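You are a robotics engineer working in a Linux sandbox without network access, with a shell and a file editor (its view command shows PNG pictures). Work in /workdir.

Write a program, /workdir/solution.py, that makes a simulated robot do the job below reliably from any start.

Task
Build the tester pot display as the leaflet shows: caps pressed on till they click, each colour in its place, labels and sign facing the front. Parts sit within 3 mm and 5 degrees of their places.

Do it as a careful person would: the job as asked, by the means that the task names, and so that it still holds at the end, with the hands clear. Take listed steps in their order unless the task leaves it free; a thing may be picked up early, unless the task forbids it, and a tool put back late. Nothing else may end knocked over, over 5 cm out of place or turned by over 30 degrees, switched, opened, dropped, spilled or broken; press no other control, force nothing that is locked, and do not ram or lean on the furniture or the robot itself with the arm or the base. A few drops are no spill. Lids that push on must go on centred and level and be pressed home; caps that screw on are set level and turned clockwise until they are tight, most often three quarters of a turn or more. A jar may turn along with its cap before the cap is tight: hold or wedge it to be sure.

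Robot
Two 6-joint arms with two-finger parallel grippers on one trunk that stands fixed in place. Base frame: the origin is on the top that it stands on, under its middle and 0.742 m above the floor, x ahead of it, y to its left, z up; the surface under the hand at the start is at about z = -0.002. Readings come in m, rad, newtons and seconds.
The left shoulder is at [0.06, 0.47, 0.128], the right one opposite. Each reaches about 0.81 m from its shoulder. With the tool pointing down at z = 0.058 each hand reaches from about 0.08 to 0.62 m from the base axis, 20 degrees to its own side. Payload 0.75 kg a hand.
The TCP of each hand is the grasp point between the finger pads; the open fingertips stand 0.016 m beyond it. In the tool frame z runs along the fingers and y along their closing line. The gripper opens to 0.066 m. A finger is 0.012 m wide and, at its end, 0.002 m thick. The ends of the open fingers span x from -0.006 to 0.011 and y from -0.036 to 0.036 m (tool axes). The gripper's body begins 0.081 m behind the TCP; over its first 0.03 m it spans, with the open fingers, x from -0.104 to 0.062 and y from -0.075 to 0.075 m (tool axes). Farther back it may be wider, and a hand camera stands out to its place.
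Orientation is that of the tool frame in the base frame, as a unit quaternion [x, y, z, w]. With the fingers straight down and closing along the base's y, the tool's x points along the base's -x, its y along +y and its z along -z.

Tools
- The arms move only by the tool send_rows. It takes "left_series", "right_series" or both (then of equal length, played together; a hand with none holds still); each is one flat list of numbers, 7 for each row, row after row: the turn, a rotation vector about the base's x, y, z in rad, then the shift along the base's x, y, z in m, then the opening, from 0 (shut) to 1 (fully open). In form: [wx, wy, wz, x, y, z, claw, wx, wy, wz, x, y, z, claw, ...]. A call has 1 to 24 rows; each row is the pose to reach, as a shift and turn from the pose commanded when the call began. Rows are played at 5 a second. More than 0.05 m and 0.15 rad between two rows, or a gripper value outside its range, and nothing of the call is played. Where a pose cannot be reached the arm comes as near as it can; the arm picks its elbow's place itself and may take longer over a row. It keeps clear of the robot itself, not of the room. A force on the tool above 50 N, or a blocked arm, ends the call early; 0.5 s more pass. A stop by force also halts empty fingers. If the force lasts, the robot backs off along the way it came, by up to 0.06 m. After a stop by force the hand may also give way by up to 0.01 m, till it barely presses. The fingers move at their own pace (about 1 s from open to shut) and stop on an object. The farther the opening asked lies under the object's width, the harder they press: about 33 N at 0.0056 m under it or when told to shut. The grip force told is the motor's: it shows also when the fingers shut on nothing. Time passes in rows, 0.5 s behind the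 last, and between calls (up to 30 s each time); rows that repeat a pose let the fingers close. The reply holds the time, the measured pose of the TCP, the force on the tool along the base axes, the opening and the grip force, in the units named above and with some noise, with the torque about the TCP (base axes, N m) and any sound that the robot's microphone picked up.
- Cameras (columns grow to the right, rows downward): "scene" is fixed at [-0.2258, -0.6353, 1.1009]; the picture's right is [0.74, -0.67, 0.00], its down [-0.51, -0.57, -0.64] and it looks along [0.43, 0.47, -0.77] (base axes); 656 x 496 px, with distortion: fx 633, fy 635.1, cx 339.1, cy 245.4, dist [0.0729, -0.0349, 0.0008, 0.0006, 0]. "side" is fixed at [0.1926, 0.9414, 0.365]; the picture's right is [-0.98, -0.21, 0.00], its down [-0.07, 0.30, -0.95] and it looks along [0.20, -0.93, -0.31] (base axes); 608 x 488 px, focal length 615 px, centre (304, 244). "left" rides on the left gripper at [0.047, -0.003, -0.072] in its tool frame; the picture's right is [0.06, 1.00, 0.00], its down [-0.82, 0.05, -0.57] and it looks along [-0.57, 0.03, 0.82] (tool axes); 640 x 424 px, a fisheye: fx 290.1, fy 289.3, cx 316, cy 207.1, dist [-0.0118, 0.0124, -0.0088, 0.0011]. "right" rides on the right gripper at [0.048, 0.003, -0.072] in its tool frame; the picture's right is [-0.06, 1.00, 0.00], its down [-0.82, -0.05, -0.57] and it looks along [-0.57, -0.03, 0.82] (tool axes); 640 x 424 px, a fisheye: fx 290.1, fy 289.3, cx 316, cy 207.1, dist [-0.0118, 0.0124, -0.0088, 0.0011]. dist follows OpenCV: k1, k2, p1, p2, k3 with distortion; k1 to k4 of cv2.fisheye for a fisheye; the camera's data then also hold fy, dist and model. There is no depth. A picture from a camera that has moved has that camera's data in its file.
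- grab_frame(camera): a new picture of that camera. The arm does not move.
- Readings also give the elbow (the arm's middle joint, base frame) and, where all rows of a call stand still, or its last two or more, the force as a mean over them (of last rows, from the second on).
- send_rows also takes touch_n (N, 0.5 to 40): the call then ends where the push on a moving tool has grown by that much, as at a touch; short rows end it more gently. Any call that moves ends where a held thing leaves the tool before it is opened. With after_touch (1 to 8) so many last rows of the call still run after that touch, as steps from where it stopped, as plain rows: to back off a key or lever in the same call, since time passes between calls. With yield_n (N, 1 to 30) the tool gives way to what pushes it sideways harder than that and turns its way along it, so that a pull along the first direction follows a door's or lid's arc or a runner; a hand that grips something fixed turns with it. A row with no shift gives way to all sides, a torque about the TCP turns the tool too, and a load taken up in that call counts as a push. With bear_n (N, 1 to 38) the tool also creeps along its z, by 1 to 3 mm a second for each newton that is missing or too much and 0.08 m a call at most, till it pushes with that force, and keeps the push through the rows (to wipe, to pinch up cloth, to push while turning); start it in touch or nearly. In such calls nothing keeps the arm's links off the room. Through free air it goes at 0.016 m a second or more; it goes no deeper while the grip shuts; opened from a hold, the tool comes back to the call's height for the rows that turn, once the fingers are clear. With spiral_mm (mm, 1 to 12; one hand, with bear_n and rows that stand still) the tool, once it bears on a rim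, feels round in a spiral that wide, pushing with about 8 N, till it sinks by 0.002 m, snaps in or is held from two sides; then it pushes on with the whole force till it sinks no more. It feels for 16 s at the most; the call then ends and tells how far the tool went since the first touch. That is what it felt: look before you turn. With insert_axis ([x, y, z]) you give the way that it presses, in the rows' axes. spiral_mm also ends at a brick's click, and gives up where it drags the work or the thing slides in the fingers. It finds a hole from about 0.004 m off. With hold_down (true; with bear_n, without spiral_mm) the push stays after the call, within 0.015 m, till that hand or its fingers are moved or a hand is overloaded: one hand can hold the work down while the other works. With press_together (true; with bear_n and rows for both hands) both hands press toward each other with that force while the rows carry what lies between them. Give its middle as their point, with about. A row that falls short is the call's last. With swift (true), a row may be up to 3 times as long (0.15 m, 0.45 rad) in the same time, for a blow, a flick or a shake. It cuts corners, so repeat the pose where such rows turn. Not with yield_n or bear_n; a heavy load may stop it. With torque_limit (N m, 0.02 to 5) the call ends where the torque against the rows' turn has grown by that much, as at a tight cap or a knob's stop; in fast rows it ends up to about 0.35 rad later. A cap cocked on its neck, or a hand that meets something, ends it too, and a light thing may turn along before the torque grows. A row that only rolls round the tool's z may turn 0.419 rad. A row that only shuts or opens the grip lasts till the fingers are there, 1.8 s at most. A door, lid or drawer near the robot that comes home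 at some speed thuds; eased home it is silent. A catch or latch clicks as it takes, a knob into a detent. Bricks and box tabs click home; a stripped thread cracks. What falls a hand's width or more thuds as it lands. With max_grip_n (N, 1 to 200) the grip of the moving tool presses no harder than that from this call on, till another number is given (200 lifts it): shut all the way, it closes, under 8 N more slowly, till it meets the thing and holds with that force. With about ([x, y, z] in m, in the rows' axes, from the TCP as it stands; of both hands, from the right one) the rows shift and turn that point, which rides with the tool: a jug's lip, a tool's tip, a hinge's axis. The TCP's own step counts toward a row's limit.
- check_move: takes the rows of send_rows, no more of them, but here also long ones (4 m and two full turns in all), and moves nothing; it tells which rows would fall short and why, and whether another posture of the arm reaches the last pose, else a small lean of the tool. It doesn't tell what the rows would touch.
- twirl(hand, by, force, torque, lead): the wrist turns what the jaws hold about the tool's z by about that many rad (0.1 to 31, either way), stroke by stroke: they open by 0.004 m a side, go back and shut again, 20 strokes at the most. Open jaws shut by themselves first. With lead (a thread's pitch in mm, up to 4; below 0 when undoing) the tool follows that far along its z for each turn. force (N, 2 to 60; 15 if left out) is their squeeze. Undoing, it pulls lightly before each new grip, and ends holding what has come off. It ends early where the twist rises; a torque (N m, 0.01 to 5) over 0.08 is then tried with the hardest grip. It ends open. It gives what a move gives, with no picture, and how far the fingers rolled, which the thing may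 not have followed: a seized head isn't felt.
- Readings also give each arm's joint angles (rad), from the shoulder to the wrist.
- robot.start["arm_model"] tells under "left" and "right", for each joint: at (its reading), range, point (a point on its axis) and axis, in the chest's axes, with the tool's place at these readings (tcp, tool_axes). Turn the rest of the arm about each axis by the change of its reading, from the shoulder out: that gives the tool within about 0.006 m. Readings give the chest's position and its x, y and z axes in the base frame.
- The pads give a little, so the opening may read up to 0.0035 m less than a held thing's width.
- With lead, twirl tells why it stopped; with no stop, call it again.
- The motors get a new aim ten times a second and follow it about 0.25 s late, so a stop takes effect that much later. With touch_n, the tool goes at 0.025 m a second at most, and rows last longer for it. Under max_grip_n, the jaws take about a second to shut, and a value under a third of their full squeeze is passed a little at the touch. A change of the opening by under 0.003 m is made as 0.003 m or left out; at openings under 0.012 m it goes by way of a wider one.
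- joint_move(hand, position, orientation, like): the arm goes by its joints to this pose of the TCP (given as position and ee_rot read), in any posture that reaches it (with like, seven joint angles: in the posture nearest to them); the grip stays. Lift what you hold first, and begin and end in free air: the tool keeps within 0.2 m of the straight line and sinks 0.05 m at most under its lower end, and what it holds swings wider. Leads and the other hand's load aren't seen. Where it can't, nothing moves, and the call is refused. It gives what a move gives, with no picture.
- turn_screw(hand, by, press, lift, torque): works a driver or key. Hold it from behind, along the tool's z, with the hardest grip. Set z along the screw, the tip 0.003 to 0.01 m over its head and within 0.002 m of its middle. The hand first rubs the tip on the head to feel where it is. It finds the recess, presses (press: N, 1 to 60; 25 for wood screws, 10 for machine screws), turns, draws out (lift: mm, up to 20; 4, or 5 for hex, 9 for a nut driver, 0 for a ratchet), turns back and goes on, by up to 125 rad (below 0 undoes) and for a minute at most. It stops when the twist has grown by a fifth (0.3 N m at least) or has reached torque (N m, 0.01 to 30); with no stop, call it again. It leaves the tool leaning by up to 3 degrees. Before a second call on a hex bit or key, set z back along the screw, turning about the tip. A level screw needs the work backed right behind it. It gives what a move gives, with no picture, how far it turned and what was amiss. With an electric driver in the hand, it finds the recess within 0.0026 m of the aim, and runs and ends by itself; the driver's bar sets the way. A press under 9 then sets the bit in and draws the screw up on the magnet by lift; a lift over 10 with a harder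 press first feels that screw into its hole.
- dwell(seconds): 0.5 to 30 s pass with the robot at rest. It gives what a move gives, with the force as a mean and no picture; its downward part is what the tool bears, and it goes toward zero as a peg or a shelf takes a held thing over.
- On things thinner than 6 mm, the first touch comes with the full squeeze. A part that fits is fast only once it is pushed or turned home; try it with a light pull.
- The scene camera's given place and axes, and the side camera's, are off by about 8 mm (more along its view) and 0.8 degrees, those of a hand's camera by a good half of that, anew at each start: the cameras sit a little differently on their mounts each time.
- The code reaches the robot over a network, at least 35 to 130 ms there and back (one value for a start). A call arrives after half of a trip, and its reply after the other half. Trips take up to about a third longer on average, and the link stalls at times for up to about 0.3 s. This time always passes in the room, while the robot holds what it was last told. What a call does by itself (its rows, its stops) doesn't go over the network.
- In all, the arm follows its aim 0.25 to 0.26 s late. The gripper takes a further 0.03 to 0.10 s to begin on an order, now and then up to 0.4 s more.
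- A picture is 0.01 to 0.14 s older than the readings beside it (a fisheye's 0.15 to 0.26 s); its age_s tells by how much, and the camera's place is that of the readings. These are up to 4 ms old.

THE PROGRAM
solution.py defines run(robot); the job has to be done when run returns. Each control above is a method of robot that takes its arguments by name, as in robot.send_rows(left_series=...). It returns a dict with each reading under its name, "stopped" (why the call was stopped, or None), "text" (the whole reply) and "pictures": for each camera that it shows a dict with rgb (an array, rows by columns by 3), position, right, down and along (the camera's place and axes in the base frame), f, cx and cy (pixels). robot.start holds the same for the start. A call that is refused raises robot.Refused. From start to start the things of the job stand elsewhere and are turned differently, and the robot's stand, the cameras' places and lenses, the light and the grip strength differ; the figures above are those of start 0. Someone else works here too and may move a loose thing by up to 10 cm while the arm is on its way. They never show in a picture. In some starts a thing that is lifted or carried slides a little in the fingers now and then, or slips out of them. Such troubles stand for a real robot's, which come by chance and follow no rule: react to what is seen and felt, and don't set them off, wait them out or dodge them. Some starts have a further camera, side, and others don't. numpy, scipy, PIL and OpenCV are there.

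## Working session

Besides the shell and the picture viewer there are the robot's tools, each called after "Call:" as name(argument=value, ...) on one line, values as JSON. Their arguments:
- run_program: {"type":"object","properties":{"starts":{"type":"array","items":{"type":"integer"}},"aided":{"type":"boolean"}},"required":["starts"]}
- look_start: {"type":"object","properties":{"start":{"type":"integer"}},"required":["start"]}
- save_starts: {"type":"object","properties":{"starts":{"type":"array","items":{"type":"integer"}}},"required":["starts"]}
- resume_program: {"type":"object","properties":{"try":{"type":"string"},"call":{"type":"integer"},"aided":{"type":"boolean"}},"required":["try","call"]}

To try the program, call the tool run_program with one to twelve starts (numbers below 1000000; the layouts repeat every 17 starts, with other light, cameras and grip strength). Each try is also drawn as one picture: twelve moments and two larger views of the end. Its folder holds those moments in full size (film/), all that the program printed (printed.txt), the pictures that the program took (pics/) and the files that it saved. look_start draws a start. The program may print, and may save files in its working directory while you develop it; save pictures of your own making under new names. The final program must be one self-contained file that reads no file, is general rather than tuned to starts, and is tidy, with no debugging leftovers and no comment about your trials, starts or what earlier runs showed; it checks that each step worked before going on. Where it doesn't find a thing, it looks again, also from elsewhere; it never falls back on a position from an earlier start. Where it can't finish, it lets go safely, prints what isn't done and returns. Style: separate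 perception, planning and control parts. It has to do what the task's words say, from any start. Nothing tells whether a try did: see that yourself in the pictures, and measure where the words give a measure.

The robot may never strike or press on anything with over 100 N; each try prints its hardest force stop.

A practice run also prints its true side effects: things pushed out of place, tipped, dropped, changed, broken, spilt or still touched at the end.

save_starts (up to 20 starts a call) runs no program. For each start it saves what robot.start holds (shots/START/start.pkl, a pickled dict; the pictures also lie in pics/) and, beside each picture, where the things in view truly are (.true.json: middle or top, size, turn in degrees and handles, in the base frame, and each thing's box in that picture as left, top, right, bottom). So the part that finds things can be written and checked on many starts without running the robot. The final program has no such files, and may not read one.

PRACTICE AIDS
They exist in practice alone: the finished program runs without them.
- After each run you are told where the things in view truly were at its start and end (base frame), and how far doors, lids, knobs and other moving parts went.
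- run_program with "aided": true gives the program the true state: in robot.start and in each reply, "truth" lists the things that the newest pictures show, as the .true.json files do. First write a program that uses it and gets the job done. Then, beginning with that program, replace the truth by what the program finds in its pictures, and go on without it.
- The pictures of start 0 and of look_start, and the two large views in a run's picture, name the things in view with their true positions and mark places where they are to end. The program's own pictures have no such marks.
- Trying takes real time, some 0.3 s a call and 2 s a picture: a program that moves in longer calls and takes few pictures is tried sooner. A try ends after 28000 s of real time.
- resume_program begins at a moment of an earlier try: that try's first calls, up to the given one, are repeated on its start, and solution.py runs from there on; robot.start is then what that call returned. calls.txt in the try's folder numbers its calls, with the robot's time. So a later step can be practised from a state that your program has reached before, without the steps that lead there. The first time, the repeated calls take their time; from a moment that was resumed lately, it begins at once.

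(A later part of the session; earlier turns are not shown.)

```bash
cd /workdir && cat src/42_calibration.py src/45_scene.py
```

```text
# ======================================================================================
# Perception: calibration of the arms and their cameras
# ======================================================================================

def pose_of(picture):
    axes = np.array([picture["right"], picture["down"], picture["along"]], float).T
    left, _, right = np.linalg.svd(axes)
    return make_pose(left @ right, picture["position"])


def tool_reading(reading, side):
    return make_pose(Rotation.from_quat(reading[side + "_ee_rot"]).as_matrix(), reading[side + "_position"])


class Eye:
    """A hand camera, with the errors of its arm: joint readings (6), camera mount (6), stand (5)."""

    STEADY = freedom(0.25, 0.1, 0.5, 0.1, 0.1, 0.2)
    LIKELY_ERRORS = np.r_[np.array([1, 1, 1, 2.5, 2.5, 2.5]) * DEG, freedom(4, 4, 7, 0.5, 0.5, 0.5),
                          freedom(4, 4, 2, 0.5, 0.5, 0)[:5]]

    def __init__(self, start, side):
        self.side, self.stated_linkage = side, Linkage(side)
        picture = start["pictures"][side]
        self.lens = Lens(picture)
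        self.stated_mount = invert(tool_reading(start, side)) @ pose_of(picture)
        self.errors = np.zeros(17)
        self.disc = np.uint8(self.lens.rays[..., 2] > np.cos(Lens.FIELD)) * 255
        self.masks = {}
        self.white = np.full(3, 220, np.float32)

    @property
    def offsets(self):
        return self.errors[:6]

    @property
    def mount(self):
        return self.stated_mount @ from_twist(self.errors[6:12])

    @property
    def linkage(self):
        return Linkage(self.side, self.errors[12:])

    def clear_of_fingers(self, gap):
        key = (round(gap / MM), *np.round(self.errors[6:9] / MM))
        if key not in self.masks:
            self.masks = dict(list(self.masks.items())[-12:])
            self.masks[key] = self.disc.copy()
            for hull in finger_hulls(gap):
                self.masks[key][self.lens.covered(carry(invert(self.mount), hull), 0.014)] = 0
        return self.masks[key]

    def view(self, picture, gap, screens):
        joints = self.stated_linkage.solve(pose_of(picture) @ invert(self.stated_mount))
        screens = screens + arm_solids(self.linkage, joints, with_hand=False)
        return self.place(View(self.side, self.lens, np.asarray(picture["rgb"]), joints, gap, screens=screens))

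    def place(self, view):
        """Give a view the camera pose that follows from the errors known so far."""
        view.tool = self.linkage.tool(view.read_joints + self.offsets)
        view.pose = view.tool @ self.mount
        view.clear, view.white = self.clear_of_fingers(view.gap), self.white
        return view

    def balance(self, views):
        """Take the lightest of the nearly colourless pixels for white."""
        pixels = np.concatenate([view.rgb[::4, ::4][view.clear[::4, ::4] > 0] for view in views])
        pixels = pixels[(pixels.max(1) < 250) & (pixels.min(1) > 0.75 * pixels.max(1))]
        self.white = np.median(pixels[pixels.min(1) >= np.percentile(pixels.min(1), 85)], 0).astype(np.float32)

    def sight_fingers(self, views, search=False):
        """Fit the fingers' edges in pictures of one opening; gives their pose in the camera's frame."""
        mount, shape, pose = self.mount, finger_shape(views[0].gap), np.eye(4)
        close_ups = [View(self.side, self.lens, view.rgb, None, view.gap, mount, clear=self.disc) for view in views]
        if search:
            trials = shift(*grid((12 * MM, 2 * MM), (12 * MM, 2 * MM), (22 * MM, 2 * MM)))
            pose = trials[edge_scores(shape, trials, close_ups, blur=5, samples=60).argmax()]
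        fit = fit_pose(shape, pose, close_ups, freedom(6, 6, 10, 0.6, 0.6, 0.6), reaches=(14, 8, 4, 2),
                       expected=np.eye(4), frame=mount, wobble=self.STEADY * np.sqrt(len(views)))
        if search:
            self.errors[6:12] = to_twist(invert(self.stated_mount) @ invert(fit.pose) @ mount)
        fit.pose = invert(mount) @ fit.pose
        return fit


def whitening(information):
    values, vectors = np.linalg.eigh(information)
    return np.sqrt(np.maximum(values, 0))[:, None] * vectors.T


def calibrate(eyes, finger_fits, base_fits, base):
    """Find the errors of both arms, and the base's pose, that explain what the cameras saw.

    finger_fits holds (side, fit) and base_fits (view, fit), each fit in its camera's frame.
    """
    sightings = finger_fits + [(view.side, fit) for view, fit in base_fits]
    weights = np.array([whitening(fit.information) for _, fit in sightings])
    seen = invert(np.array([fit.pose for _, fit in sightings]))
    sides = np.array([side for side, _ in sightings])
    joints = np.array([view.read_joints for view, _ in base_fits])
    count = len(finger_fits)

    def residuals(values):
        expected = np.zeros_like(seen)
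        for eye, errors in zip(eyes.values(), values[4:].reshape(2, -1)):
            eye.errors = errors.copy()
            in_tool = invert(eye.linkage.tool(joints + eye.offsets)) @ base @ shift(*values[:3]) @ turn(2, values[3])
            mine = sides == eye.side
            expected[mine] = invert(eye.mount) @ np.r_[np.tile(np.eye(4), (count, 1, 1)), in_tool][mine]
        miss = seen @ expected
        miss = np.einsum("nij,nj->ni", weights, np.c_[miss[:, :3, 3], Rotation.from_matrix(miss[:, :3, :3]).as_rotvec()])
        miss /= (1 + (miss ** 2).sum(1, keepdims=True) / 16) ** 0.3
        return np.r_[miss.ravel(), values[4:] / np.tile(Eye.LIKELY_ERRORS, 2)]

    guess = np.concatenate([np.zeros(4)] + [eye.errors for eye in eyes.values()])
    values = least_squares(residuals, guess, x_scale=0.01, max_nfev=15).x
    residuals(values)
    return base @ shift(*values[:3]) @ turn(2, values[3])


def glimpse_base(views):
    """The base's rough pose, from pictures whose cameras are not calibrated yet; None if it is not seen."""
    spots, size = WORKSPACE.spots(5 * MM)
    agreement = colour_agreement(np.c_[spots, np.full(len(spots), 20 * MM)], views, BASE.colours).reshape(size)
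    agreement = cv2.blur(agreement, (5, 5))
    patches = cv2.connectedComponents(np.uint8(agreement > 0.55 * agreement.max()))[1].ravel()
    patch = spots[patches == np.bincount(patches[patches > 0], minlength=1).argmax()]
    if not 0.5 < len(patch) * (5 * MM) ** 2 / (BASE_SIZE[0] * BASE_SIZE[1]) < 2:
        return None
    _, (length, width), angle = cv2.minAreaRect(np.float32(patch / MM))
    return shift(*patch.mean(0), -4 * MM) @ turn(2, (angle + 90 * (length < width)) * DEG)


def sight_base(base, view, wide):
    """Fit the base in one picture. A wide search tries it both ways round."""
    if wide:
        x, y, yaw = grid((48 * MM, 4 * MM), (48 * MM, 4 * MM), (12 * DEG, 2 * DEG))
        trials = base @ shift(x, y) @ turn(2, yaw)
        hues = colour_agreement(carry(trials, BASE.probes).reshape(-1, 3), [view], BASE.colours).reshape(len(x), -1)
        base = trials[(edge_scores(BASE.shape, trials, [view], 4, samples=80) * hues.mean(1)).argmax()]
        fits = [fit_pose(BASE.shape, base @ turn(2, half), [view], freedom(20, 20, 10, 3, 3, 3), reaches=(10, 6, 3, 2))
                for half in (0, np.pi)]
        return max(fits, key=lambda fit: fit.support)
    return fit_pose(BASE.shape, base, [view], freedom(10, 10, 6, 2, 2, 2), reaches=(6, 3, 2))


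def calibrate_on_base(eyes, views, base):
    """Calibrate both arms on their own fingers and on the base; gives the base's pose."""
    finger_fits = []
    for side, eye in eyes.items():
        for opened in (True, False):
            group = [view for view in views if view.side == side and (view.gap > 50 * MM) == opened]
            finger_fits.append((side, eye.sight_fingers(group[::len(group) // 6 + 1])))
    for stage in range(4):
        fits = []
        for view in views:
            eyes[view.side].place(view)
            outline = carry(base, BASE.shape.outline(carry(invert(base), view.eye))[0])
            if view.shows(outline).sum() >= 120 and np.linalg.norm(view.eye - base[:3, 3]) < 0.42:
                fits.append((view, sight_base(base, view, wide=stage < 2)))
        fits = [(view, fit) for view, fit in fits if fit.support > 0.55]
        if sum(fit.support * np.cos(heading(fit.pose) - heading(base)) for _, fit in fits) < 0:
            base = base @ turn(2, np.pi)
        fits = [(view, replace(fit, pose=invert(view.pose) @ fit.pose)) for view, fit in fits
                if np.cos(heading(fit.pose) - heading(base)) > 0]
        if min(sum(view.side == side for view, _ in fits) for side in eyes) < 1 + stage:
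            raise Setback("the base is not seen well enough to calibrate on it")
        base = calibrate(eyes, finger_fits, fits, base)
    for view in views:
        eyes[view.side].place(view)
    return base


# ======================================================================================
# Perception: what is where
# ======================================================================================

@dataclass(eq=False)
class Thing:
    kind: Kind
    pose: np.ndarray
    name: str
    faced: bool = False
    held: bool = False
    seat: np.ndarray = None

    @property
    def shape(self):
        return LABELLED_POT if self.faced else self.kind.shape

    @property
    def solids(self):
        return self.kind.shape.solids.at(self.pose)

    @property
    def middle(self):
        return carry(self.pose, self.kind.middle)

    @property
    def upright(self):
        return lean(self.pose) < 6 * DEG


def read_label(pot, views, others):
    """The turn about its axis that takes a pot's front to the middle of its label, if that shows clearly."""
    angles = np.arange(120) * 3 * DEG
    out = np.c_[np.sin(angles), -np.cos(angles), 0 * angles]
    label, weight = np.zeros(len(angles)), np.zeros(len(angles))
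    tint = unit(np.add(CREAM, 0.1)) - unit(np.add(PAINTS[pot.name], 0.1))
    for view in views:
        lid = carry(pot.pose, 21.8 * MM * out + 44 * MM * UP)
        facing = (unit(view.eye - lid) * (out @ pot.pose[:3, :3].T)).sum(1)
        trust = np.clip(facing - 0.25, 0, 0.4) * view.shows(lid, others) / np.linalg.norm(view.eye - pot.middle)
        paint = unit(view.colours(lid) + 0.1)
        for height in (13 * MM, 19 * MM, 27 * MM, 32 * MM):
            ring = carry(pot.pose, POT_RADIUS * out + height * UP)
            share = (unit(view.colours(ring) + 0.1) - paint) @ tint / (tint @ tint)
            seen = trust * view.shows(ring, others)
            label, weight = label + seen * np.clip(4 * share - 1.8, -1, 1), weight + seen
    window = np.where(np.abs(wrap(angles[:, None] - angles)) < LABEL_ANGLE, 1, -1)
    scores = window @ (label / (weight + 0.5))
    best = scores.argmax()
    rival = scores[np.abs(wrap(angles - angles[best])) > 14 * DEG].max()
    DBG.append((pot.name, scores[best], scores[best] - rival))  #dev
    return angles[best] if scores[best] - rival > 3 else None


class Scene:
    """The things on the table, as far as the pictures have shown them."""

    STOCK = {POT: 9, SHELVES["long shelf"]: 1, SHELVES["short shelf"]: 1, ARCH: 1, SIGN: 1, CAP: 2,
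             POSTS["long post"]: 2, POSTS["short post"]: 2}
    RAISED = {ARCH: 8 * MM, SIGN: 5 * MM, POSTS["long post"]: 5 * MM}
    STANDS = {ARCH: box([-0.105, -0.025, -8 * MM], [0.105, 0.025, 0]),
              SIGN: box([-0.087, -0.02, -5 * MM], [0.087, 0.02, 0]) + box([-0.087, -0.01, 0], [0.087, 0.01, 13 * MM])}
    STANDING, LEANING = freedom(10, 10, 1.5, 0.5, 0.5, 10), freedom(10, 10, 2, 3, 3, 10)
    LYING = freedom(10, 10, 8, 12, 12, 10)
    CELL = 20 * MM

    def __init__(self):
        self.table = 0.0
        self.base = None
        self.things = []
        self.fixtures = robot_solids(self.table)
        self.clutter = Solids()
        self.bare_spots = np.zeros((0, 2))

    def of(self, kind):
        return [thing for thing in self.things if thing.kind is kind]

    def solids(self, *without):
        return sum((thing.solids for thing in self.things if not thing.held and thing not in without), self.fixtures)

    def missing(self):
        return [kind for kind, count in self.STOCK.items() if len(self.of(kind)) < count]

    # ---- the first look round

    def set_base(self, pose):
        self.table, self.base = pose[2, 3], Thing(BASE, pose, "base", seat=np.eye(4))
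        self.things.append(self.base)

    def take_stock(self, views, any_way=False):
        """Find what is still missing: as it is laid out or, failing that, lying any way."""
        if not self.of(LEAFLET):
            self.fence_in(self.find(LEAFLET, 1, views))
        self.find(CUP, 3, views)
        for kind in self.missing():
            if kind is POSTS["long post"] and not self.of(RACK):
                self.find_rack(views)
            for thing in self.find(kind, self.STOCK[kind], views, any_way):
                if kind in self.STANDS and thing.pose[2, 3] > self.table + 2.5 * MM and thing.upright:
                    self.fixtures += self.STANDS[kind].at(thing.pose)
        self.name_pots(views)

    def fence_in(self, leaflets):
        """The wall behind the leaflet, and the leaflets of the next work places, which stand in line with it."""
        for leaflet in leaflets:
            ground = shift(*leaflet.pose[:3, 3]) @ turn(2, heading(leaflet.pose))
            self.fixtures += box([-1.5, 0.185, -0.02], [1.5, 0.5, 1]).at(ground)
            for side in (-1, 1):
                self.fixtures += LEAFLET.shape.solids.at(leaflet.pose @ shift(0.74 * side))

    def rests(self, kind, any_way):
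        if not any_way:
            return [shift(z=self.table + self.RAISED.get(kind, 0)) @ kind.rests[0]]
        return [shift(z=self.table + level) @ rest for rest in kind.rests for level in (0, 12 * MM)]

    def find(self, kind, count, views, any_way=False):
        """Add things of a kind until the scene has that many of them."""
        found, wanted = [], count - len(self.of(kind))
        if wanted > 0:
            poses, scores = search(kind, self.rests(kind, any_way), views, WORKSPACE, self.solids())
            leeway = self.LYING if any_way else self.STANDING
            for score, fit in best_fits(kind, poses, scores, views, self.solids(), leeway, wanted + 4):
                if score > kind.sure and len(found) < wanted and not overlaps(kind, fit.pose, self.solids()):
                    found.append(Thing(kind, fit.pose, kind.name))
                    self.things.append(found[-1])
        return found

    def find_rack(self, views):
        """The rack lies round the foot of a long post; the posts then stand in its holes."""
        post, others = POSTS["long post"], self.solids()
        poses, scores = search(post, self.rests(post, False), views, WORKSPACE, others)
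        feet = [fit.pose[:2, 3] for _, fit in best_fits(post, poses, scores, views, others, self.STANDING, 5)]
        ways = np.concatenate([turn(2, np.arange(120) * 3 * DEG) @ shift(x) for x in RACK_HOLES[2:]])
        poses = np.array([shift(*foot, self.table) @ ways for foot in feet]).reshape(-1, 4, 4)
        fits = best_fits(RACK, poses, edge_scores(RACK.shape, poses, views, 2.5), views, others, self.STANDING, 3)
        if fits and fits[0][0] > RACK.sure:
            self.things.append(Thing(RACK, fits[0][1].pose, RACK.name))
            poses = fits[0][1].pose @ shift(RACK_HOLES, 0, self.RAISED[post])
            fits = best_fits(post, poses, np.ones(len(poses)), views, self.solids(), self.STANDING, len(poses))
            self.things += [Thing(post, fit.pose, post.name) for score, fit in fits[:2] if score > 0.85 * post.sure]

    def name_pots(self, views):
        pots = self.of(POT)
        lids = np.array([carry(pot.pose, [0, 0, 48 * MM]) for pot in pots]).reshape(-1, 3)
        agreement = colour_agreement(lids, views, list(PAINTS.values()))
        for row, column in zip(*linear_sum_assignment(-np.log(agreement + 1e-3))):
            pots[row].name = list(PAINTS)[column]
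            self.face(pots[row], views_of(POT, pots[row].pose, views, most=12))

    def map_table(self, views):
        """Note where the table is bare, and where things that are no part of the job lie on it."""
        spots, size = WORKSPACE.spots(self.CELL / 2)
        points = np.c_[spots, np.full(len(spots), self.table)]
        wood = np.median(np.concatenate([view.colours(points[view.shows(points)]) for view in views[::3]]), 0)
        agreement = colour_agreement(points, views, [wood]).reshape(size)
        unexplained = self.solids().distance(points + 10 * MM * UP).reshape(size) > 22 * MM
        covered = cv2.morphologyEx(np.uint8((agreement < 0.22) & unexplained), cv2.MORPH_OPEN, np.ones((2, 2)))
        spots, half = spots.reshape(*size, 2), self.CELL / 4
        for row, column in zip(*np.nonzero(np.diff(covered[::2], axis=1, prepend=0) == 1)):
            first, length = spots[2 * row, column], np.argmin(np.r_[covered[2 * row, column:], 0])
            self.clutter += box([*(first - [2 * half, half]), self.table],
                                [*(first + [2 * half, (2 * length - 1) * half]), self.table + 30 * MM])
        self.bare_spots = spots[::2, ::2][cv2.erode(np.float32(agreement), np.ones((5, 5)))[::2, ::2] > 0.45]

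    # ---- keeping track

    def face(self, pot, views):
        """Turn a pot's frame to its label, if the pictures show where that is."""
        others = self.solids(pot)
        angle = read_label(pot, views, others)
        if angle is not None:
            fit = fit_pose(LABELLED_POT, pot.pose @ turn(2, angle), views, freedom(1, 1, 1, 0.5, 0.5, 4), others, (4, 2))
            pot.pose, pot.faced = fit.pose, True
        return angle is not None

    def resight(self, thing, views, span=12 * MM):
        """Fit a resting thing anew near its known pose; gives the fit, and how surely it shows the thing."""
        kind, others, frame = thing.kind, self.solids(thing), level_frame(thing.kind, thing.pose)
        swing = 0 if kind.period == 0 and thing.upright else 6 * DEG
        x, y, yaw = grid((span, 2 * MM), (span, 2 * MM), (swing, 1.5 * DEG))
        trials = frame @ shift(x, y) @ turn(2, yaw) @ invert(frame) @ thing.pose
        pose = trials[edge_scores(kind.shape, trials, views, 3).argmax()]
        leeway = self.STANDING if thing.upright and kind is not SIGN else self.LEANING
        fit = fit_pose(kind.shape, pose, views, leeway, others, frame=level_frame(kind, pose))
        return fit, credit(kind, fit, views, others)

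    @property
    def seated(self):
        return [thing for thing in self.things if thing.seat is not None]

    def sight_display(self, views, near, load=Solids()):
        """Fit the base, with the parts that stand firm on it, above all near one of its points."""
        shape, firm = Shape(), [thing for thing in self.seated if thing.kind is not POT]
        for thing in firm:
            shape.add_shape(thing.kind.shape, thing.seat)
        return fit_pose(shape, self.base.pose, views, freedom(3, 3, 2, 0.5, 0.5, 1.5), self.solids(*firm) + load,
                        reaches=(12, 6, 3, 2), frame=self.base.pose @ shift(*near))

    def move_display(self, pose):
        level = shift(*pose[:2, 3], self.table) @ turn(2, heading(pose))
        for thing in self.seated:
            thing.pose = level @ thing.seat


def sight_held(thing, hold, view, leeway, search=False):
    """Fit a thing in the fingers, starting from a known hold (the tool's pose in the thing's frame)."""
    pose, pads = view.tool @ invert(hold), view.tool @ shift(*PADS)
    if search:
        x, z, swing = grid((10 * MM, 2 * MM), (10 * MM, 2 * MM), (16 * DEG, 2 * DEG))
        trials = pads @ shift(x, 0, z) @ turn(1, swing) @ invert(pads) @ pose
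        pose = trials[edge_scores(thing.kind.shape, trials, [view], 3, samples=80).argmax()]
    return fit_pose(thing.kind.shape, pose, [view], leeway, frame=pads, reaches=(8, 4, 2), wobble=Eye.STEADY / 2)
```

```bash
cd /workdir && cat src/48_leaflet.py src/50_grips.py src/55_planner.py
```

```text
# ======================================================================================
# The leaflet's steps
# ======================================================================================

SOCKET_DEPTH, RECESS_DEPTH, SLOT_DEPTH = 16 * MM, 6 * MM, 10 * MM


@dataclass(eq=False)
class Step:
    """A part's seat on the base, the part that carries it, and how far it goes in."""
    name: str
    kind: Kind
    seat: np.ndarray
    support: str
    depth: float


def leaflet_steps():
    def pots(names, y, z, support):
        return [Step(name, POT, shift(x, y, z - RECESS_DEPTH), support, RECESS_DEPTH)
                for name, x in zip(names, row_of(len(names)))]

    def pair(kind, socket, z, support, depth):
        return [Step(kind.name, kind, shift(side * socket[0], socket[1], z), support, depth) for side in (-1, 1)]

    def single(kind, y, z, support, depth):
        return [Step(kind.name, kind, shift(0, y, z), support, depth)]

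    names, foot = list(PAINTS), BASE_SIZE[2] - SOCKET_DEPTH
    low, high = (foot + post[0] + SHELF_THICKNESS for post in (SHORT_POST, LONG_POST))
    short_peg, long_peg = (post[1] - post[0] for post in (SHORT_POST, LONG_POST))
    return (pots(names[:4], FRONT_ROW, BASE_SIZE[2], "base")
            + pair(POSTS["short post"], SHORT_SOCKET, foot, "base", SOCKET_DEPTH)
            + single(SHELVES["long shelf"], SHORT_SOCKET[1], low - SHELF_THICKNESS, "base", short_peg)
            + pair(CAP, SHORT_SOCKET, low, "long shelf", short_peg - SHELF_THICKNESS)
            + pots(names[4:7], SHORT_SOCKET[1], low, "long shelf")
            + pair(POSTS["long post"], LONG_SOCKET, foot, "base", SOCKET_DEPTH)
            + single(SHELVES["short shelf"], LONG_SOCKET[1], high - SHELF_THICKNESS, "base", long_peg)
            + pots(names[7:], LONG_SOCKET[1], high, "short shelf")
            + single(ARCH, LONG_SOCKET[1], high, "short shelf", long_peg - SHELF_THICKNESS)
            + single(SIGN, LONG_SOCKET[1], high + ARCH_HEIGHT - SLOT_DEPTH, "arch", SLOT_DEPTH))


# ======================================================================================
# Planning: the hand's room and the ways to hold each kind of thing
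# ======================================================================================

def finger_points(gap):
    """Points on the edges of both fingers, in the tool frame."""
    depth = np.array([16.4, 10, 3, -5, -14, -24, -35])
    back = 14 - depth
    inner, outer = np.maximum(0.1 * back + 0.2, 0), np.maximum(2.7 + 0.44 * back, 2)
    near, far = 8.9 + 0.2 * back, -2.2 - 0.36 * back
    points = np.vstack([np.c_[x, y, depth] for x in (near, far) for y in (inner, outer)]
                       + [np.c_[(near + far) / 2, outer, depth]]) * MM + [0, gap / 2, 0]
    return np.r_[points, points * [1, -1, 1]]


def hand_balls(gap):
    """Centres and radii of balls that cover the rest of the hand, in the tool frame."""
    half = gap / 2 / MM
    pairs = [(14, half + 19, -52, 17), (-12, half + 19, -50, 15), (-20, half + 22, -70, 17), (8, half + 26, -74, 16),
             (-12, 58, -98, 19), (12, 58, -98, 19), (0, 24, -101, 21), (-92, 11, -103, 19), (-66, 11, -103, 20),
             (-84, 8, -130, 21), (0, 28, -135, 28), (48, 6, -86, 16)]
    balls = np.array([(x, side * y, z, radius) for x, y, z, radius in pairs for side in (-1, 1)]
                     + [(0, 0, -101, 21), (-36, 0, -112, 26), (28, 0, -108, 22), (0, 0, -170, 34)]) * MM
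    return balls[:, :3], balls[:, 3]


class Grips:
    """Tool poses in a thing's frame. Each row holds the poses that its symmetry makes alike."""

    def __init__(self, width, spots, tilts, turns, alike, slants=(0,)):
        self.width = width
        self.symmetries = turn(2, np.arange(alike) * 2 * np.pi / alike)
        holds, costs = [], []
        for (x, z, cost), tilt, way, slant in itertools.product(spots, tilts, range(turns), slants):
            holds.append(shift(x * MM, 0, z * MM) @ turn(2, way * 2 * np.pi / turns / alike) @ turn(1, -tilt * DEG)
                         @ turn(0, slant * DEG) @ DOWNWARD @ shift(*-PADS))
            costs.append(cost + (tilt / 70) ** 2 + abs(slant) * 0.6)
        self.holds, self.costs = self.symmetries @ np.array(holds)[:, None], np.array(costs)

    @property
    def open_gap(self):
        return min(self.width + 18 * MM, FULL_GAP)

    @property
    def release_gap(self):
        return min(self.width + 10 * MM, FULL_GAP)


def both_ways(*values):
    return sorted({sign * value for value in values for sign in (-1, 1)})


def along(*spots):
    return [(sign * x, z, cost) for x, z, cost in spots for sign in ((-1, 1) if x else (1,))]


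STEEP, FLAT = both_ways(0, 10, 20, 30, 42, 55), both_ways(70, 90, 110, 135)
GRIPS = {
    POT: Grips(42 * MM, [(0, 45, 0)], STEEP + FLAT, turns=30, alike=1),
    CAP: Grips(2 * CAP_RADIUS, [(0, 12.5, 0)], STEEP + FLAT, turns=1, alike=30),
    ARCH: Grips(ARCH_WIDTH, along((0, 74, 0), (25, 74, 0.8), (50, 74, 2.5)), STEEP + [-70, 70], turns=1, alike=2),
    SIGN: Grips(SIGN_SIZE[1], along((0, 57, 0), (30, 57, 0.5), (60, 57, 1.5)), STEEP + both_ways(70, 90), turns=2,
                alike=1, slants=both_ways(0, 4, 8)),
    **{kind: Grips(SHELF_WIDTH, along((0, 11, 0), (20, 11, 1.2)), STEEP, turns=1, alike=2) for kind in SHELVES.values()},
    **{POSTS[name]: Grips(2 * POST_RADIUS, [(0, shoulder / MM - 8, 0), (0, shoulder / MM - 18, 0.2)], STEEP + FLAT,
                          turns=1, alike=30)
       for name, (shoulder, _) in (("short post", SHORT_POST), ("long post", LONG_POST))},
}


# ======================================================================================
# Planning: grasps, staging places, viewpoints and paths
# ======================================================================================

@dataclass
class Transfer:
    """Pick a thing with one arm and take it to its goal, to a staging place, or to the other hand."""
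    side: str
    hold: np.ndarray
    cost: float
    stage: np.ndarray = None
    other_hold: np.ndarray = None


class Planner:
    BACK_OFF, RISE = 50 * MM, 35 * MM

    def __init__(self, scene, arms):
        self.scene, self.arms = scene, arms
        self.random = np.random.default_rng(0)

    def obstacles(self, side, *without):
        other = self.arms["right" if side == "left" else "left"]
        solids = self.scene.solids(*without) + self.scene.clutter
        return solids + arm_solids(other.linkage, other.joints if other.held else other.home)

    # ---- how good a posture is

    def strain(self, side, tools):
        """Joint angles for tool poses, and a cost that grows toward the arm's limits."""
        linkage = self.arms[side].linkage
        joints = linkage.solve(tools)
        room = np.minimum(joints - linkage.LOWEST, linkage.HIGHEST - joints)
        cost = (np.maximum(1 - room / [0.3, 0.3, 0.45, 0.3, 0.3, 0.3], 0) ** 2).sum(-1) + (joints[..., 3] / 2.2) ** 2
        return joints, np.where(linkage.allows(joints), cost, np.inf)

    def clearance(self, side, joints, gap, obstacles, load=None):
        """Least distance of the arm, with any load's points, from the obstacles, the table and itself."""
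        linkage = self.arms[side].linkage
        upper, fore, tools = linkage.frames(joints)
        centres, radii = hand_balls(gap)
        fingers, hand = carry(tools, finger_points(gap)), carry(tools, centres)
        forearm = carry(fore, np.linspace(0, linkage.FOREARM, 8)[:, None] * UP)
        upper_arm = carry(upper, np.linspace(0.05, 0.3, 6)[:, None] * UP)
        bodies = [(fingers, 0.0), (hand, radii), (forearm, 33 * MM)]
        bodies += [] if load is None else [(carry(tools, load), 0.0)]
        room = [obstacles.clearances(*body) for body in bodies]
        room += [(points[..., 2] - radius).min(1) - self.scene.table + (4 * MM if points is fingers else 0)
                 for points, radius in bodies]
        wide = centres[:, 0] < -0.05
        for link, body, radius in ((forearm[:, :6], hand[:, wide], 36 * MM), (upper_arm, hand, 55 * MM)):
            room.append(np.linalg.norm(link[:, None] - body[:, :, None], axis=-1).min((1, 2)) - radius)
        return np.min(room, 0)

    def hold_costs(self, side, thing, tools, gap):
        """Cost of each tool pose for taking or leaving a thing: with the way in, and the way up."""
        shape, tools = tools.shape[:-2], tools.reshape(-1, 4, 4)
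        obstacles = self.obstacles(side, thing)
        ways = [tools, tools @ shift(z=-self.BACK_OFF / 2), shift(z=self.RISE) @ tools, tools @ shift(z=-self.BACK_OFF)]
        postures = [self.strain(side, way) for way in ways]
        costs = np.max([cost for _, cost in postures], 0) + (np.arccos(-tools[:, 2, 2].clip(-1, 1)) / (75 * DEG)) ** 2
        room = np.full(len(tools), np.inf)
        for joints, _ in postures:
            live = np.flatnonzero(np.isfinite(costs) & (room > 1.5 * MM))
            room[live] = np.minimum(room[live], self.clearance(side, joints[live], gap, obstacles))
        costs += 2 * np.maximum(1 - room / (12 * MM), 0) ** 2
        return np.where(room > 1.5 * MM, costs, np.inf).reshape(shape)

    # ---- getting a thing from where it is to where it belongs

    def grip_costs(self, side, thing, pose, gap, rows=None):
        grips = GRIPS[thing.kind]
        holds = grips.holds if rows is None else grips.holds[rows]
        return self.hold_costs(side, thing, pose @ holds, gap)

    def transfer(self, thing, goal, shunned=()):
        """The best next pick for a thing; `shunned` lists (side, tool pose) of picks that have failed."""
        grips, starts, ends = GRIPS[thing.kind], {}, {}
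        for side in self.arms:
            starts[side] = self.grip_costs(side, thing, thing.pose, grips.open_gap) + grips.costs[:, None]
            for tool in (tool for failed_side, tool in shunned if failed_side == side):
                starts[side] += 3.0 * (np.abs(thing.pose @ grips.holds - tool).max((-1, -2)) < 0.3)
            ends[side] = self.grip_costs(side, thing, goal, grips.release_gap).min(1)
        plans = [self.choose(side, grips, starts[side] + ends[side][:, None]) for side in self.arms]
        if min(plan.cost for plan in plans) > 4:
            ends = {side: costs + grips.costs for side, costs in ends.items()}
            plans += self.hand_overs(thing, starts, ends) if thing.kind in (SIGN, ARCH) else []
            plans += self.stagings(thing, starts, ends) if thing.kind not in (SIGN, ARCH) else []
        plan = min(plans, key=lambda each: each.cost)
        if not np.isfinite(plan.cost):
            raise Setback(f"no way was found to take the {thing.name} to its place")
        return plan

    @staticmethod
    def choose(side, grips, costs):
        return Transfer(side, grips.holds.reshape(-1, 4, 4)[costs.argmin()], costs.min())

    @staticmethod
    def best_rows(costs, count=24):
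        return np.argsort(costs)[:min(count, np.isfinite(costs).sum())]

    def free_places(self, thing, count=10):
        """Upright poses on the bare table, with room round them, as near as may be to both arms."""
        kind, spots = thing.kind, self.scene.bare_spots
        points = np.c_[spots, np.full(len(spots), self.scene.table + 12 * MM)]
        obstacles = self.scene.solids(thing) + self.scene.clutter
        room = obstacles.distance(points)
        far = np.array([np.linalg.norm(spots - arm.linkage.shoulder[:2], axis=1) for arm in self.arms.values()])
        unwanted = np.maximum(far.max(0), 0.52) + np.maximum(0.3 - far.min(0), 0) - 2 * np.minimum(room, 0.07)
        unwanted[room < 35 * MM] = np.inf
        yaws = np.arange(0, 2 * np.pi / len(GRIPS[kind].symmetries), 2 * np.pi / 15 if kind is POT else 15 * DEG)
        places = []
        while len(places) < count and np.isfinite(unwanted.min(initial=np.inf)):
            spot = spots[unwanted.argmin()]
            unwanted[np.linalg.norm(spots - spot, axis=1) < 45 * MM] = np.inf
            poses = shift(*spot, self.scene.table) @ turn(2, yaws)
            poses = poses[obstacles.clearances(carry(poses, kind.skin), 0.0) > 12 * MM]
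            places += [poses] if len(poses) else []
        return np.concatenate(places) if places else np.zeros((0, 4, 4))

    def stagings(self, thing, starts, ends):
        """Picks that stand a thing on the table, where another grip or the other arm takes it on."""
        grips, places = GRIPS[thing.kind], self.free_places(thing)
        first, second = {}, np.full(len(places), 12.0 if not thing.upright else np.inf)
        for side in self.arms:
            rows = self.best_rows(starts[side].min(1))
            first[side] = rows, (self.grip_costs(side, thing, places[:, None, None], grips.release_gap, rows).min(2)
                                 + starts[side].min(1)[rows])
            rows = self.best_rows(ends[side])
            onward = self.grip_costs(side, thing, places[:, None, None], grips.open_gap, rows).min(2) + ends[side][rows]
            second = np.minimum(second, onward.min(1, initial=np.inf))
        plans = []
        for side, (rows, costs) in first.items():
            costs = costs + second[:, None]
            if costs.size:
                place, row = np.unravel_index(costs.argmin(), costs.shape)
                hold = grips.holds[rows[row], starts[side][rows[row]].argmin()]
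                plans.append(Transfer(side, hold, 2.5 + 0.7 * costs.min(), places[place]))
        return plans

    def hand_overs(self, thing, starts, ends):
        """Picks that bring a thing to where the other hand can take it in the air."""
        grips, plans = GRIPS[thing.kind], []
        x, y, z, yaw = (axis.ravel() for axis in np.meshgrid((0.2, 0.3), (-0.15, 0, 0.15), (0.2, 0.26), np.arange(12) * 30 * DEG))
        places = shift(x, y, z) @ turn(2, yaw)
        places = places[self.scene.solids(thing).clearances(carry(places, thing.kind.skin), 0.0) > 25 * MM]
        centres, radii = hand_balls(grips.open_gap)
        points = np.r_[centres, finger_points(grips.open_gap)[::3]]
        radii = np.r_[radii, np.full(len(points) - len(radii), 4 * MM)]
        for giver, taker in itertools.permutations(self.arms):
            start, end = starts[giver].ravel(), np.repeat(ends[taker], len(grips.symmetries))
            given, taken = self.best_rows(start, 60), self.best_rows(end, 60)
            holds = grips.holds.reshape(-1, 4, 4)
            if not len(given) or not len(taken):
                continue
            clouds = carry(holds[taken], points)
            apart = np.array([(np.linalg.norm(cloud[:, None] - clouds[:, None], axis=-1) - radii - radii[:, None]).min((1, 2))
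                              for cloud in carry(holds[given], points)])
            giving, taking = (self.hold_costs(side, thing, places[:, None] @ holds[rows], grips.open_gap) + costs[rows]
                              for side, rows, costs in ((giver, given, start), (taker, taken, end)))
            costs = giving[:, :, None] + taking[:, None] + np.where(apart > 12 * MM, 15 * MM / np.abs(apart), np.inf)
            place, first, second = np.unravel_index(costs.argmin(), costs.shape)
            plans.append(Transfer(giver, holds[given[first]], 3 + 0.7 * costs.min(), places[place], holds[taken[second]]))
        return plans

    def placing(self, side, thing, hold, goal):
        """Of the poses that look like the goal, the one that this hold reaches best."""
        grips = GRIPS[thing.kind]
        goals = goal @ grips.symmetries
        costs = self.hold_costs(side, thing, goals @ hold, grips.release_gap)
        swing = np.abs(self.arms[side].linkage.solve(goals @ hold) - self.arms[side].joints).max(1)
        if not np.isfinite(costs.min()):
            raise Setback(f"the {thing.name} cannot be set down from this hold")
        return goals[(costs + 0.1 * swing).argmin()]

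    # ---- looking

    def viewpoint(self, points, distance, normals=None, earlier=(), sides=None, without=()):
        """An arm and a posture from which its camera sees most of some points, from a new direction."""
        target, options = points.mean(0), []
        way, tilt, reach = (axis.ravel() for axis in np.meshgrid(np.arange(24) * 15, (0, 18, 36, 52), (1, 1.3, 1.7)))
        hiding = self.scene.solids(*without)
        for side in sides or [side for side, arm in self.arms.items() if not arm.held]:
            arm = self.arms[side]
            sight = arm.eye.mount[:3, 3] + distance * reach[:, None] * [-np.sin(17 * DEG), 0, np.cos(17 * DEG)]
            tools = shift(*target) @ turn(2, way * DEG) @ turn(1, -tilt * DEG) @ DOWNWARD @ shift(*-sight.T)
            joints, costs = self.strain(side, tools)
            costs += 1.5 * (reach - 1) + ((tilt - 22) / 45) ** 2 + 0.15 * np.abs(joints - arm.joints).max(1)
            costs += 0.6 * arm.parked
            eyes = (tools @ arm.eye.mount)[:, :3, 3]
            for view in earlier:
                costs += 3 * np.maximum(unit(eyes - target) @ unit(view.eye - target) - 0.6, 0) / 0.4
            live = self.best_rows(costs, 70)
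            for index in live[self.clearance(side, joints[live], FULL_GAP, self.obstacles(side)) > 18 * MM]:
                seen = ~hiding.hide(eyes[index], points) * 1.0
                if normals is not None:
                    seen *= np.clip(2 * (unit(eyes[index] - points) * normals).sum(1) - 0.2, 0, 1)
                options.append((costs[index] + 5 * (1 - seen.mean()), side, joints[index]))
        if not options:
            raise Setback("no camera can be brought near that place")
        return min(options, key=lambda option: option[0])[1:]

    # ---- moving

    def raised(self, side, joints, height):
        linkage = self.arms[side].linkage
        lifted = linkage.solve(shift(z=height) @ linkage.tool(joints))
        return lifted if linkage.allows(lifted) else joints + np.array([0, -2.5, 1, 0, 0.5, 0]) * height

    def path(self, side, goal, gap, load=None, without=()):
        """Postures to go through, in straight lines of the joints, from where an arm is to a goal."""
        arm, obstacles = self.arms[side], self.obstacles(side, *without)
        start, heights = arm.joints, (0, 0.04, 0.09, 0.15, 0.22)
        ends = self.clearance(side, np.array([start, goal]), gap, obstacles, load)
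        routes = [[self.raised(side, end, height) for end, height in ((start, first), (goal, second)) if height]
                  for first, second in itertools.product(heights, heights)]
        for count in range(150):
            first, second = (self.raised(side, end, self.random.choice(heights)) for end in (start, goal))
            middle = first + self.random.random(6) * (second - first) + self.random.normal([0, -0.3, 0, 0, 0, 0], 0.35)
            routes.append([first, middle, second])
        routes = [np.array([start, *vias, goal]) for vias in routes if all(arm.linkage.allows(via) for via in vias)]
        weights = np.array([1, 1, 1, 0.5, 0.5, 0.4])
        for route in sorted(routes, key=lambda each: (np.abs(np.diff(each, axis=0) * weights).max(1) + 0.3).sum()):
            joints = np.vstack([np.linspace(a, b, int(np.abs((b - a) * weights).max() / 0.025) + 2)
                                for a, b in zip(route, route[1:])])
            steps = np.abs(np.diff(joints, axis=0) * weights).max(1) * 0.4
            run = np.r_[0, np.cumsum(steps)]
            margin = np.min([ends[0] - 2 * MM + 0.12 * run, ends[1] - 2 * MM + 0.12 * (run[-1] - run)], 0).clip(None, 0.022)
            if all((self.clearance(side, joints[part], gap, obstacles, load) >= margin[part]).all()
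                   for part in (slice(0, None, 5), slice(None))):
                return [via for before, via in zip(route, route[1:]) if np.abs(via - before).max() > 1e-3]
        raise Setback(f"no clear way was found for the {side} arm")
```

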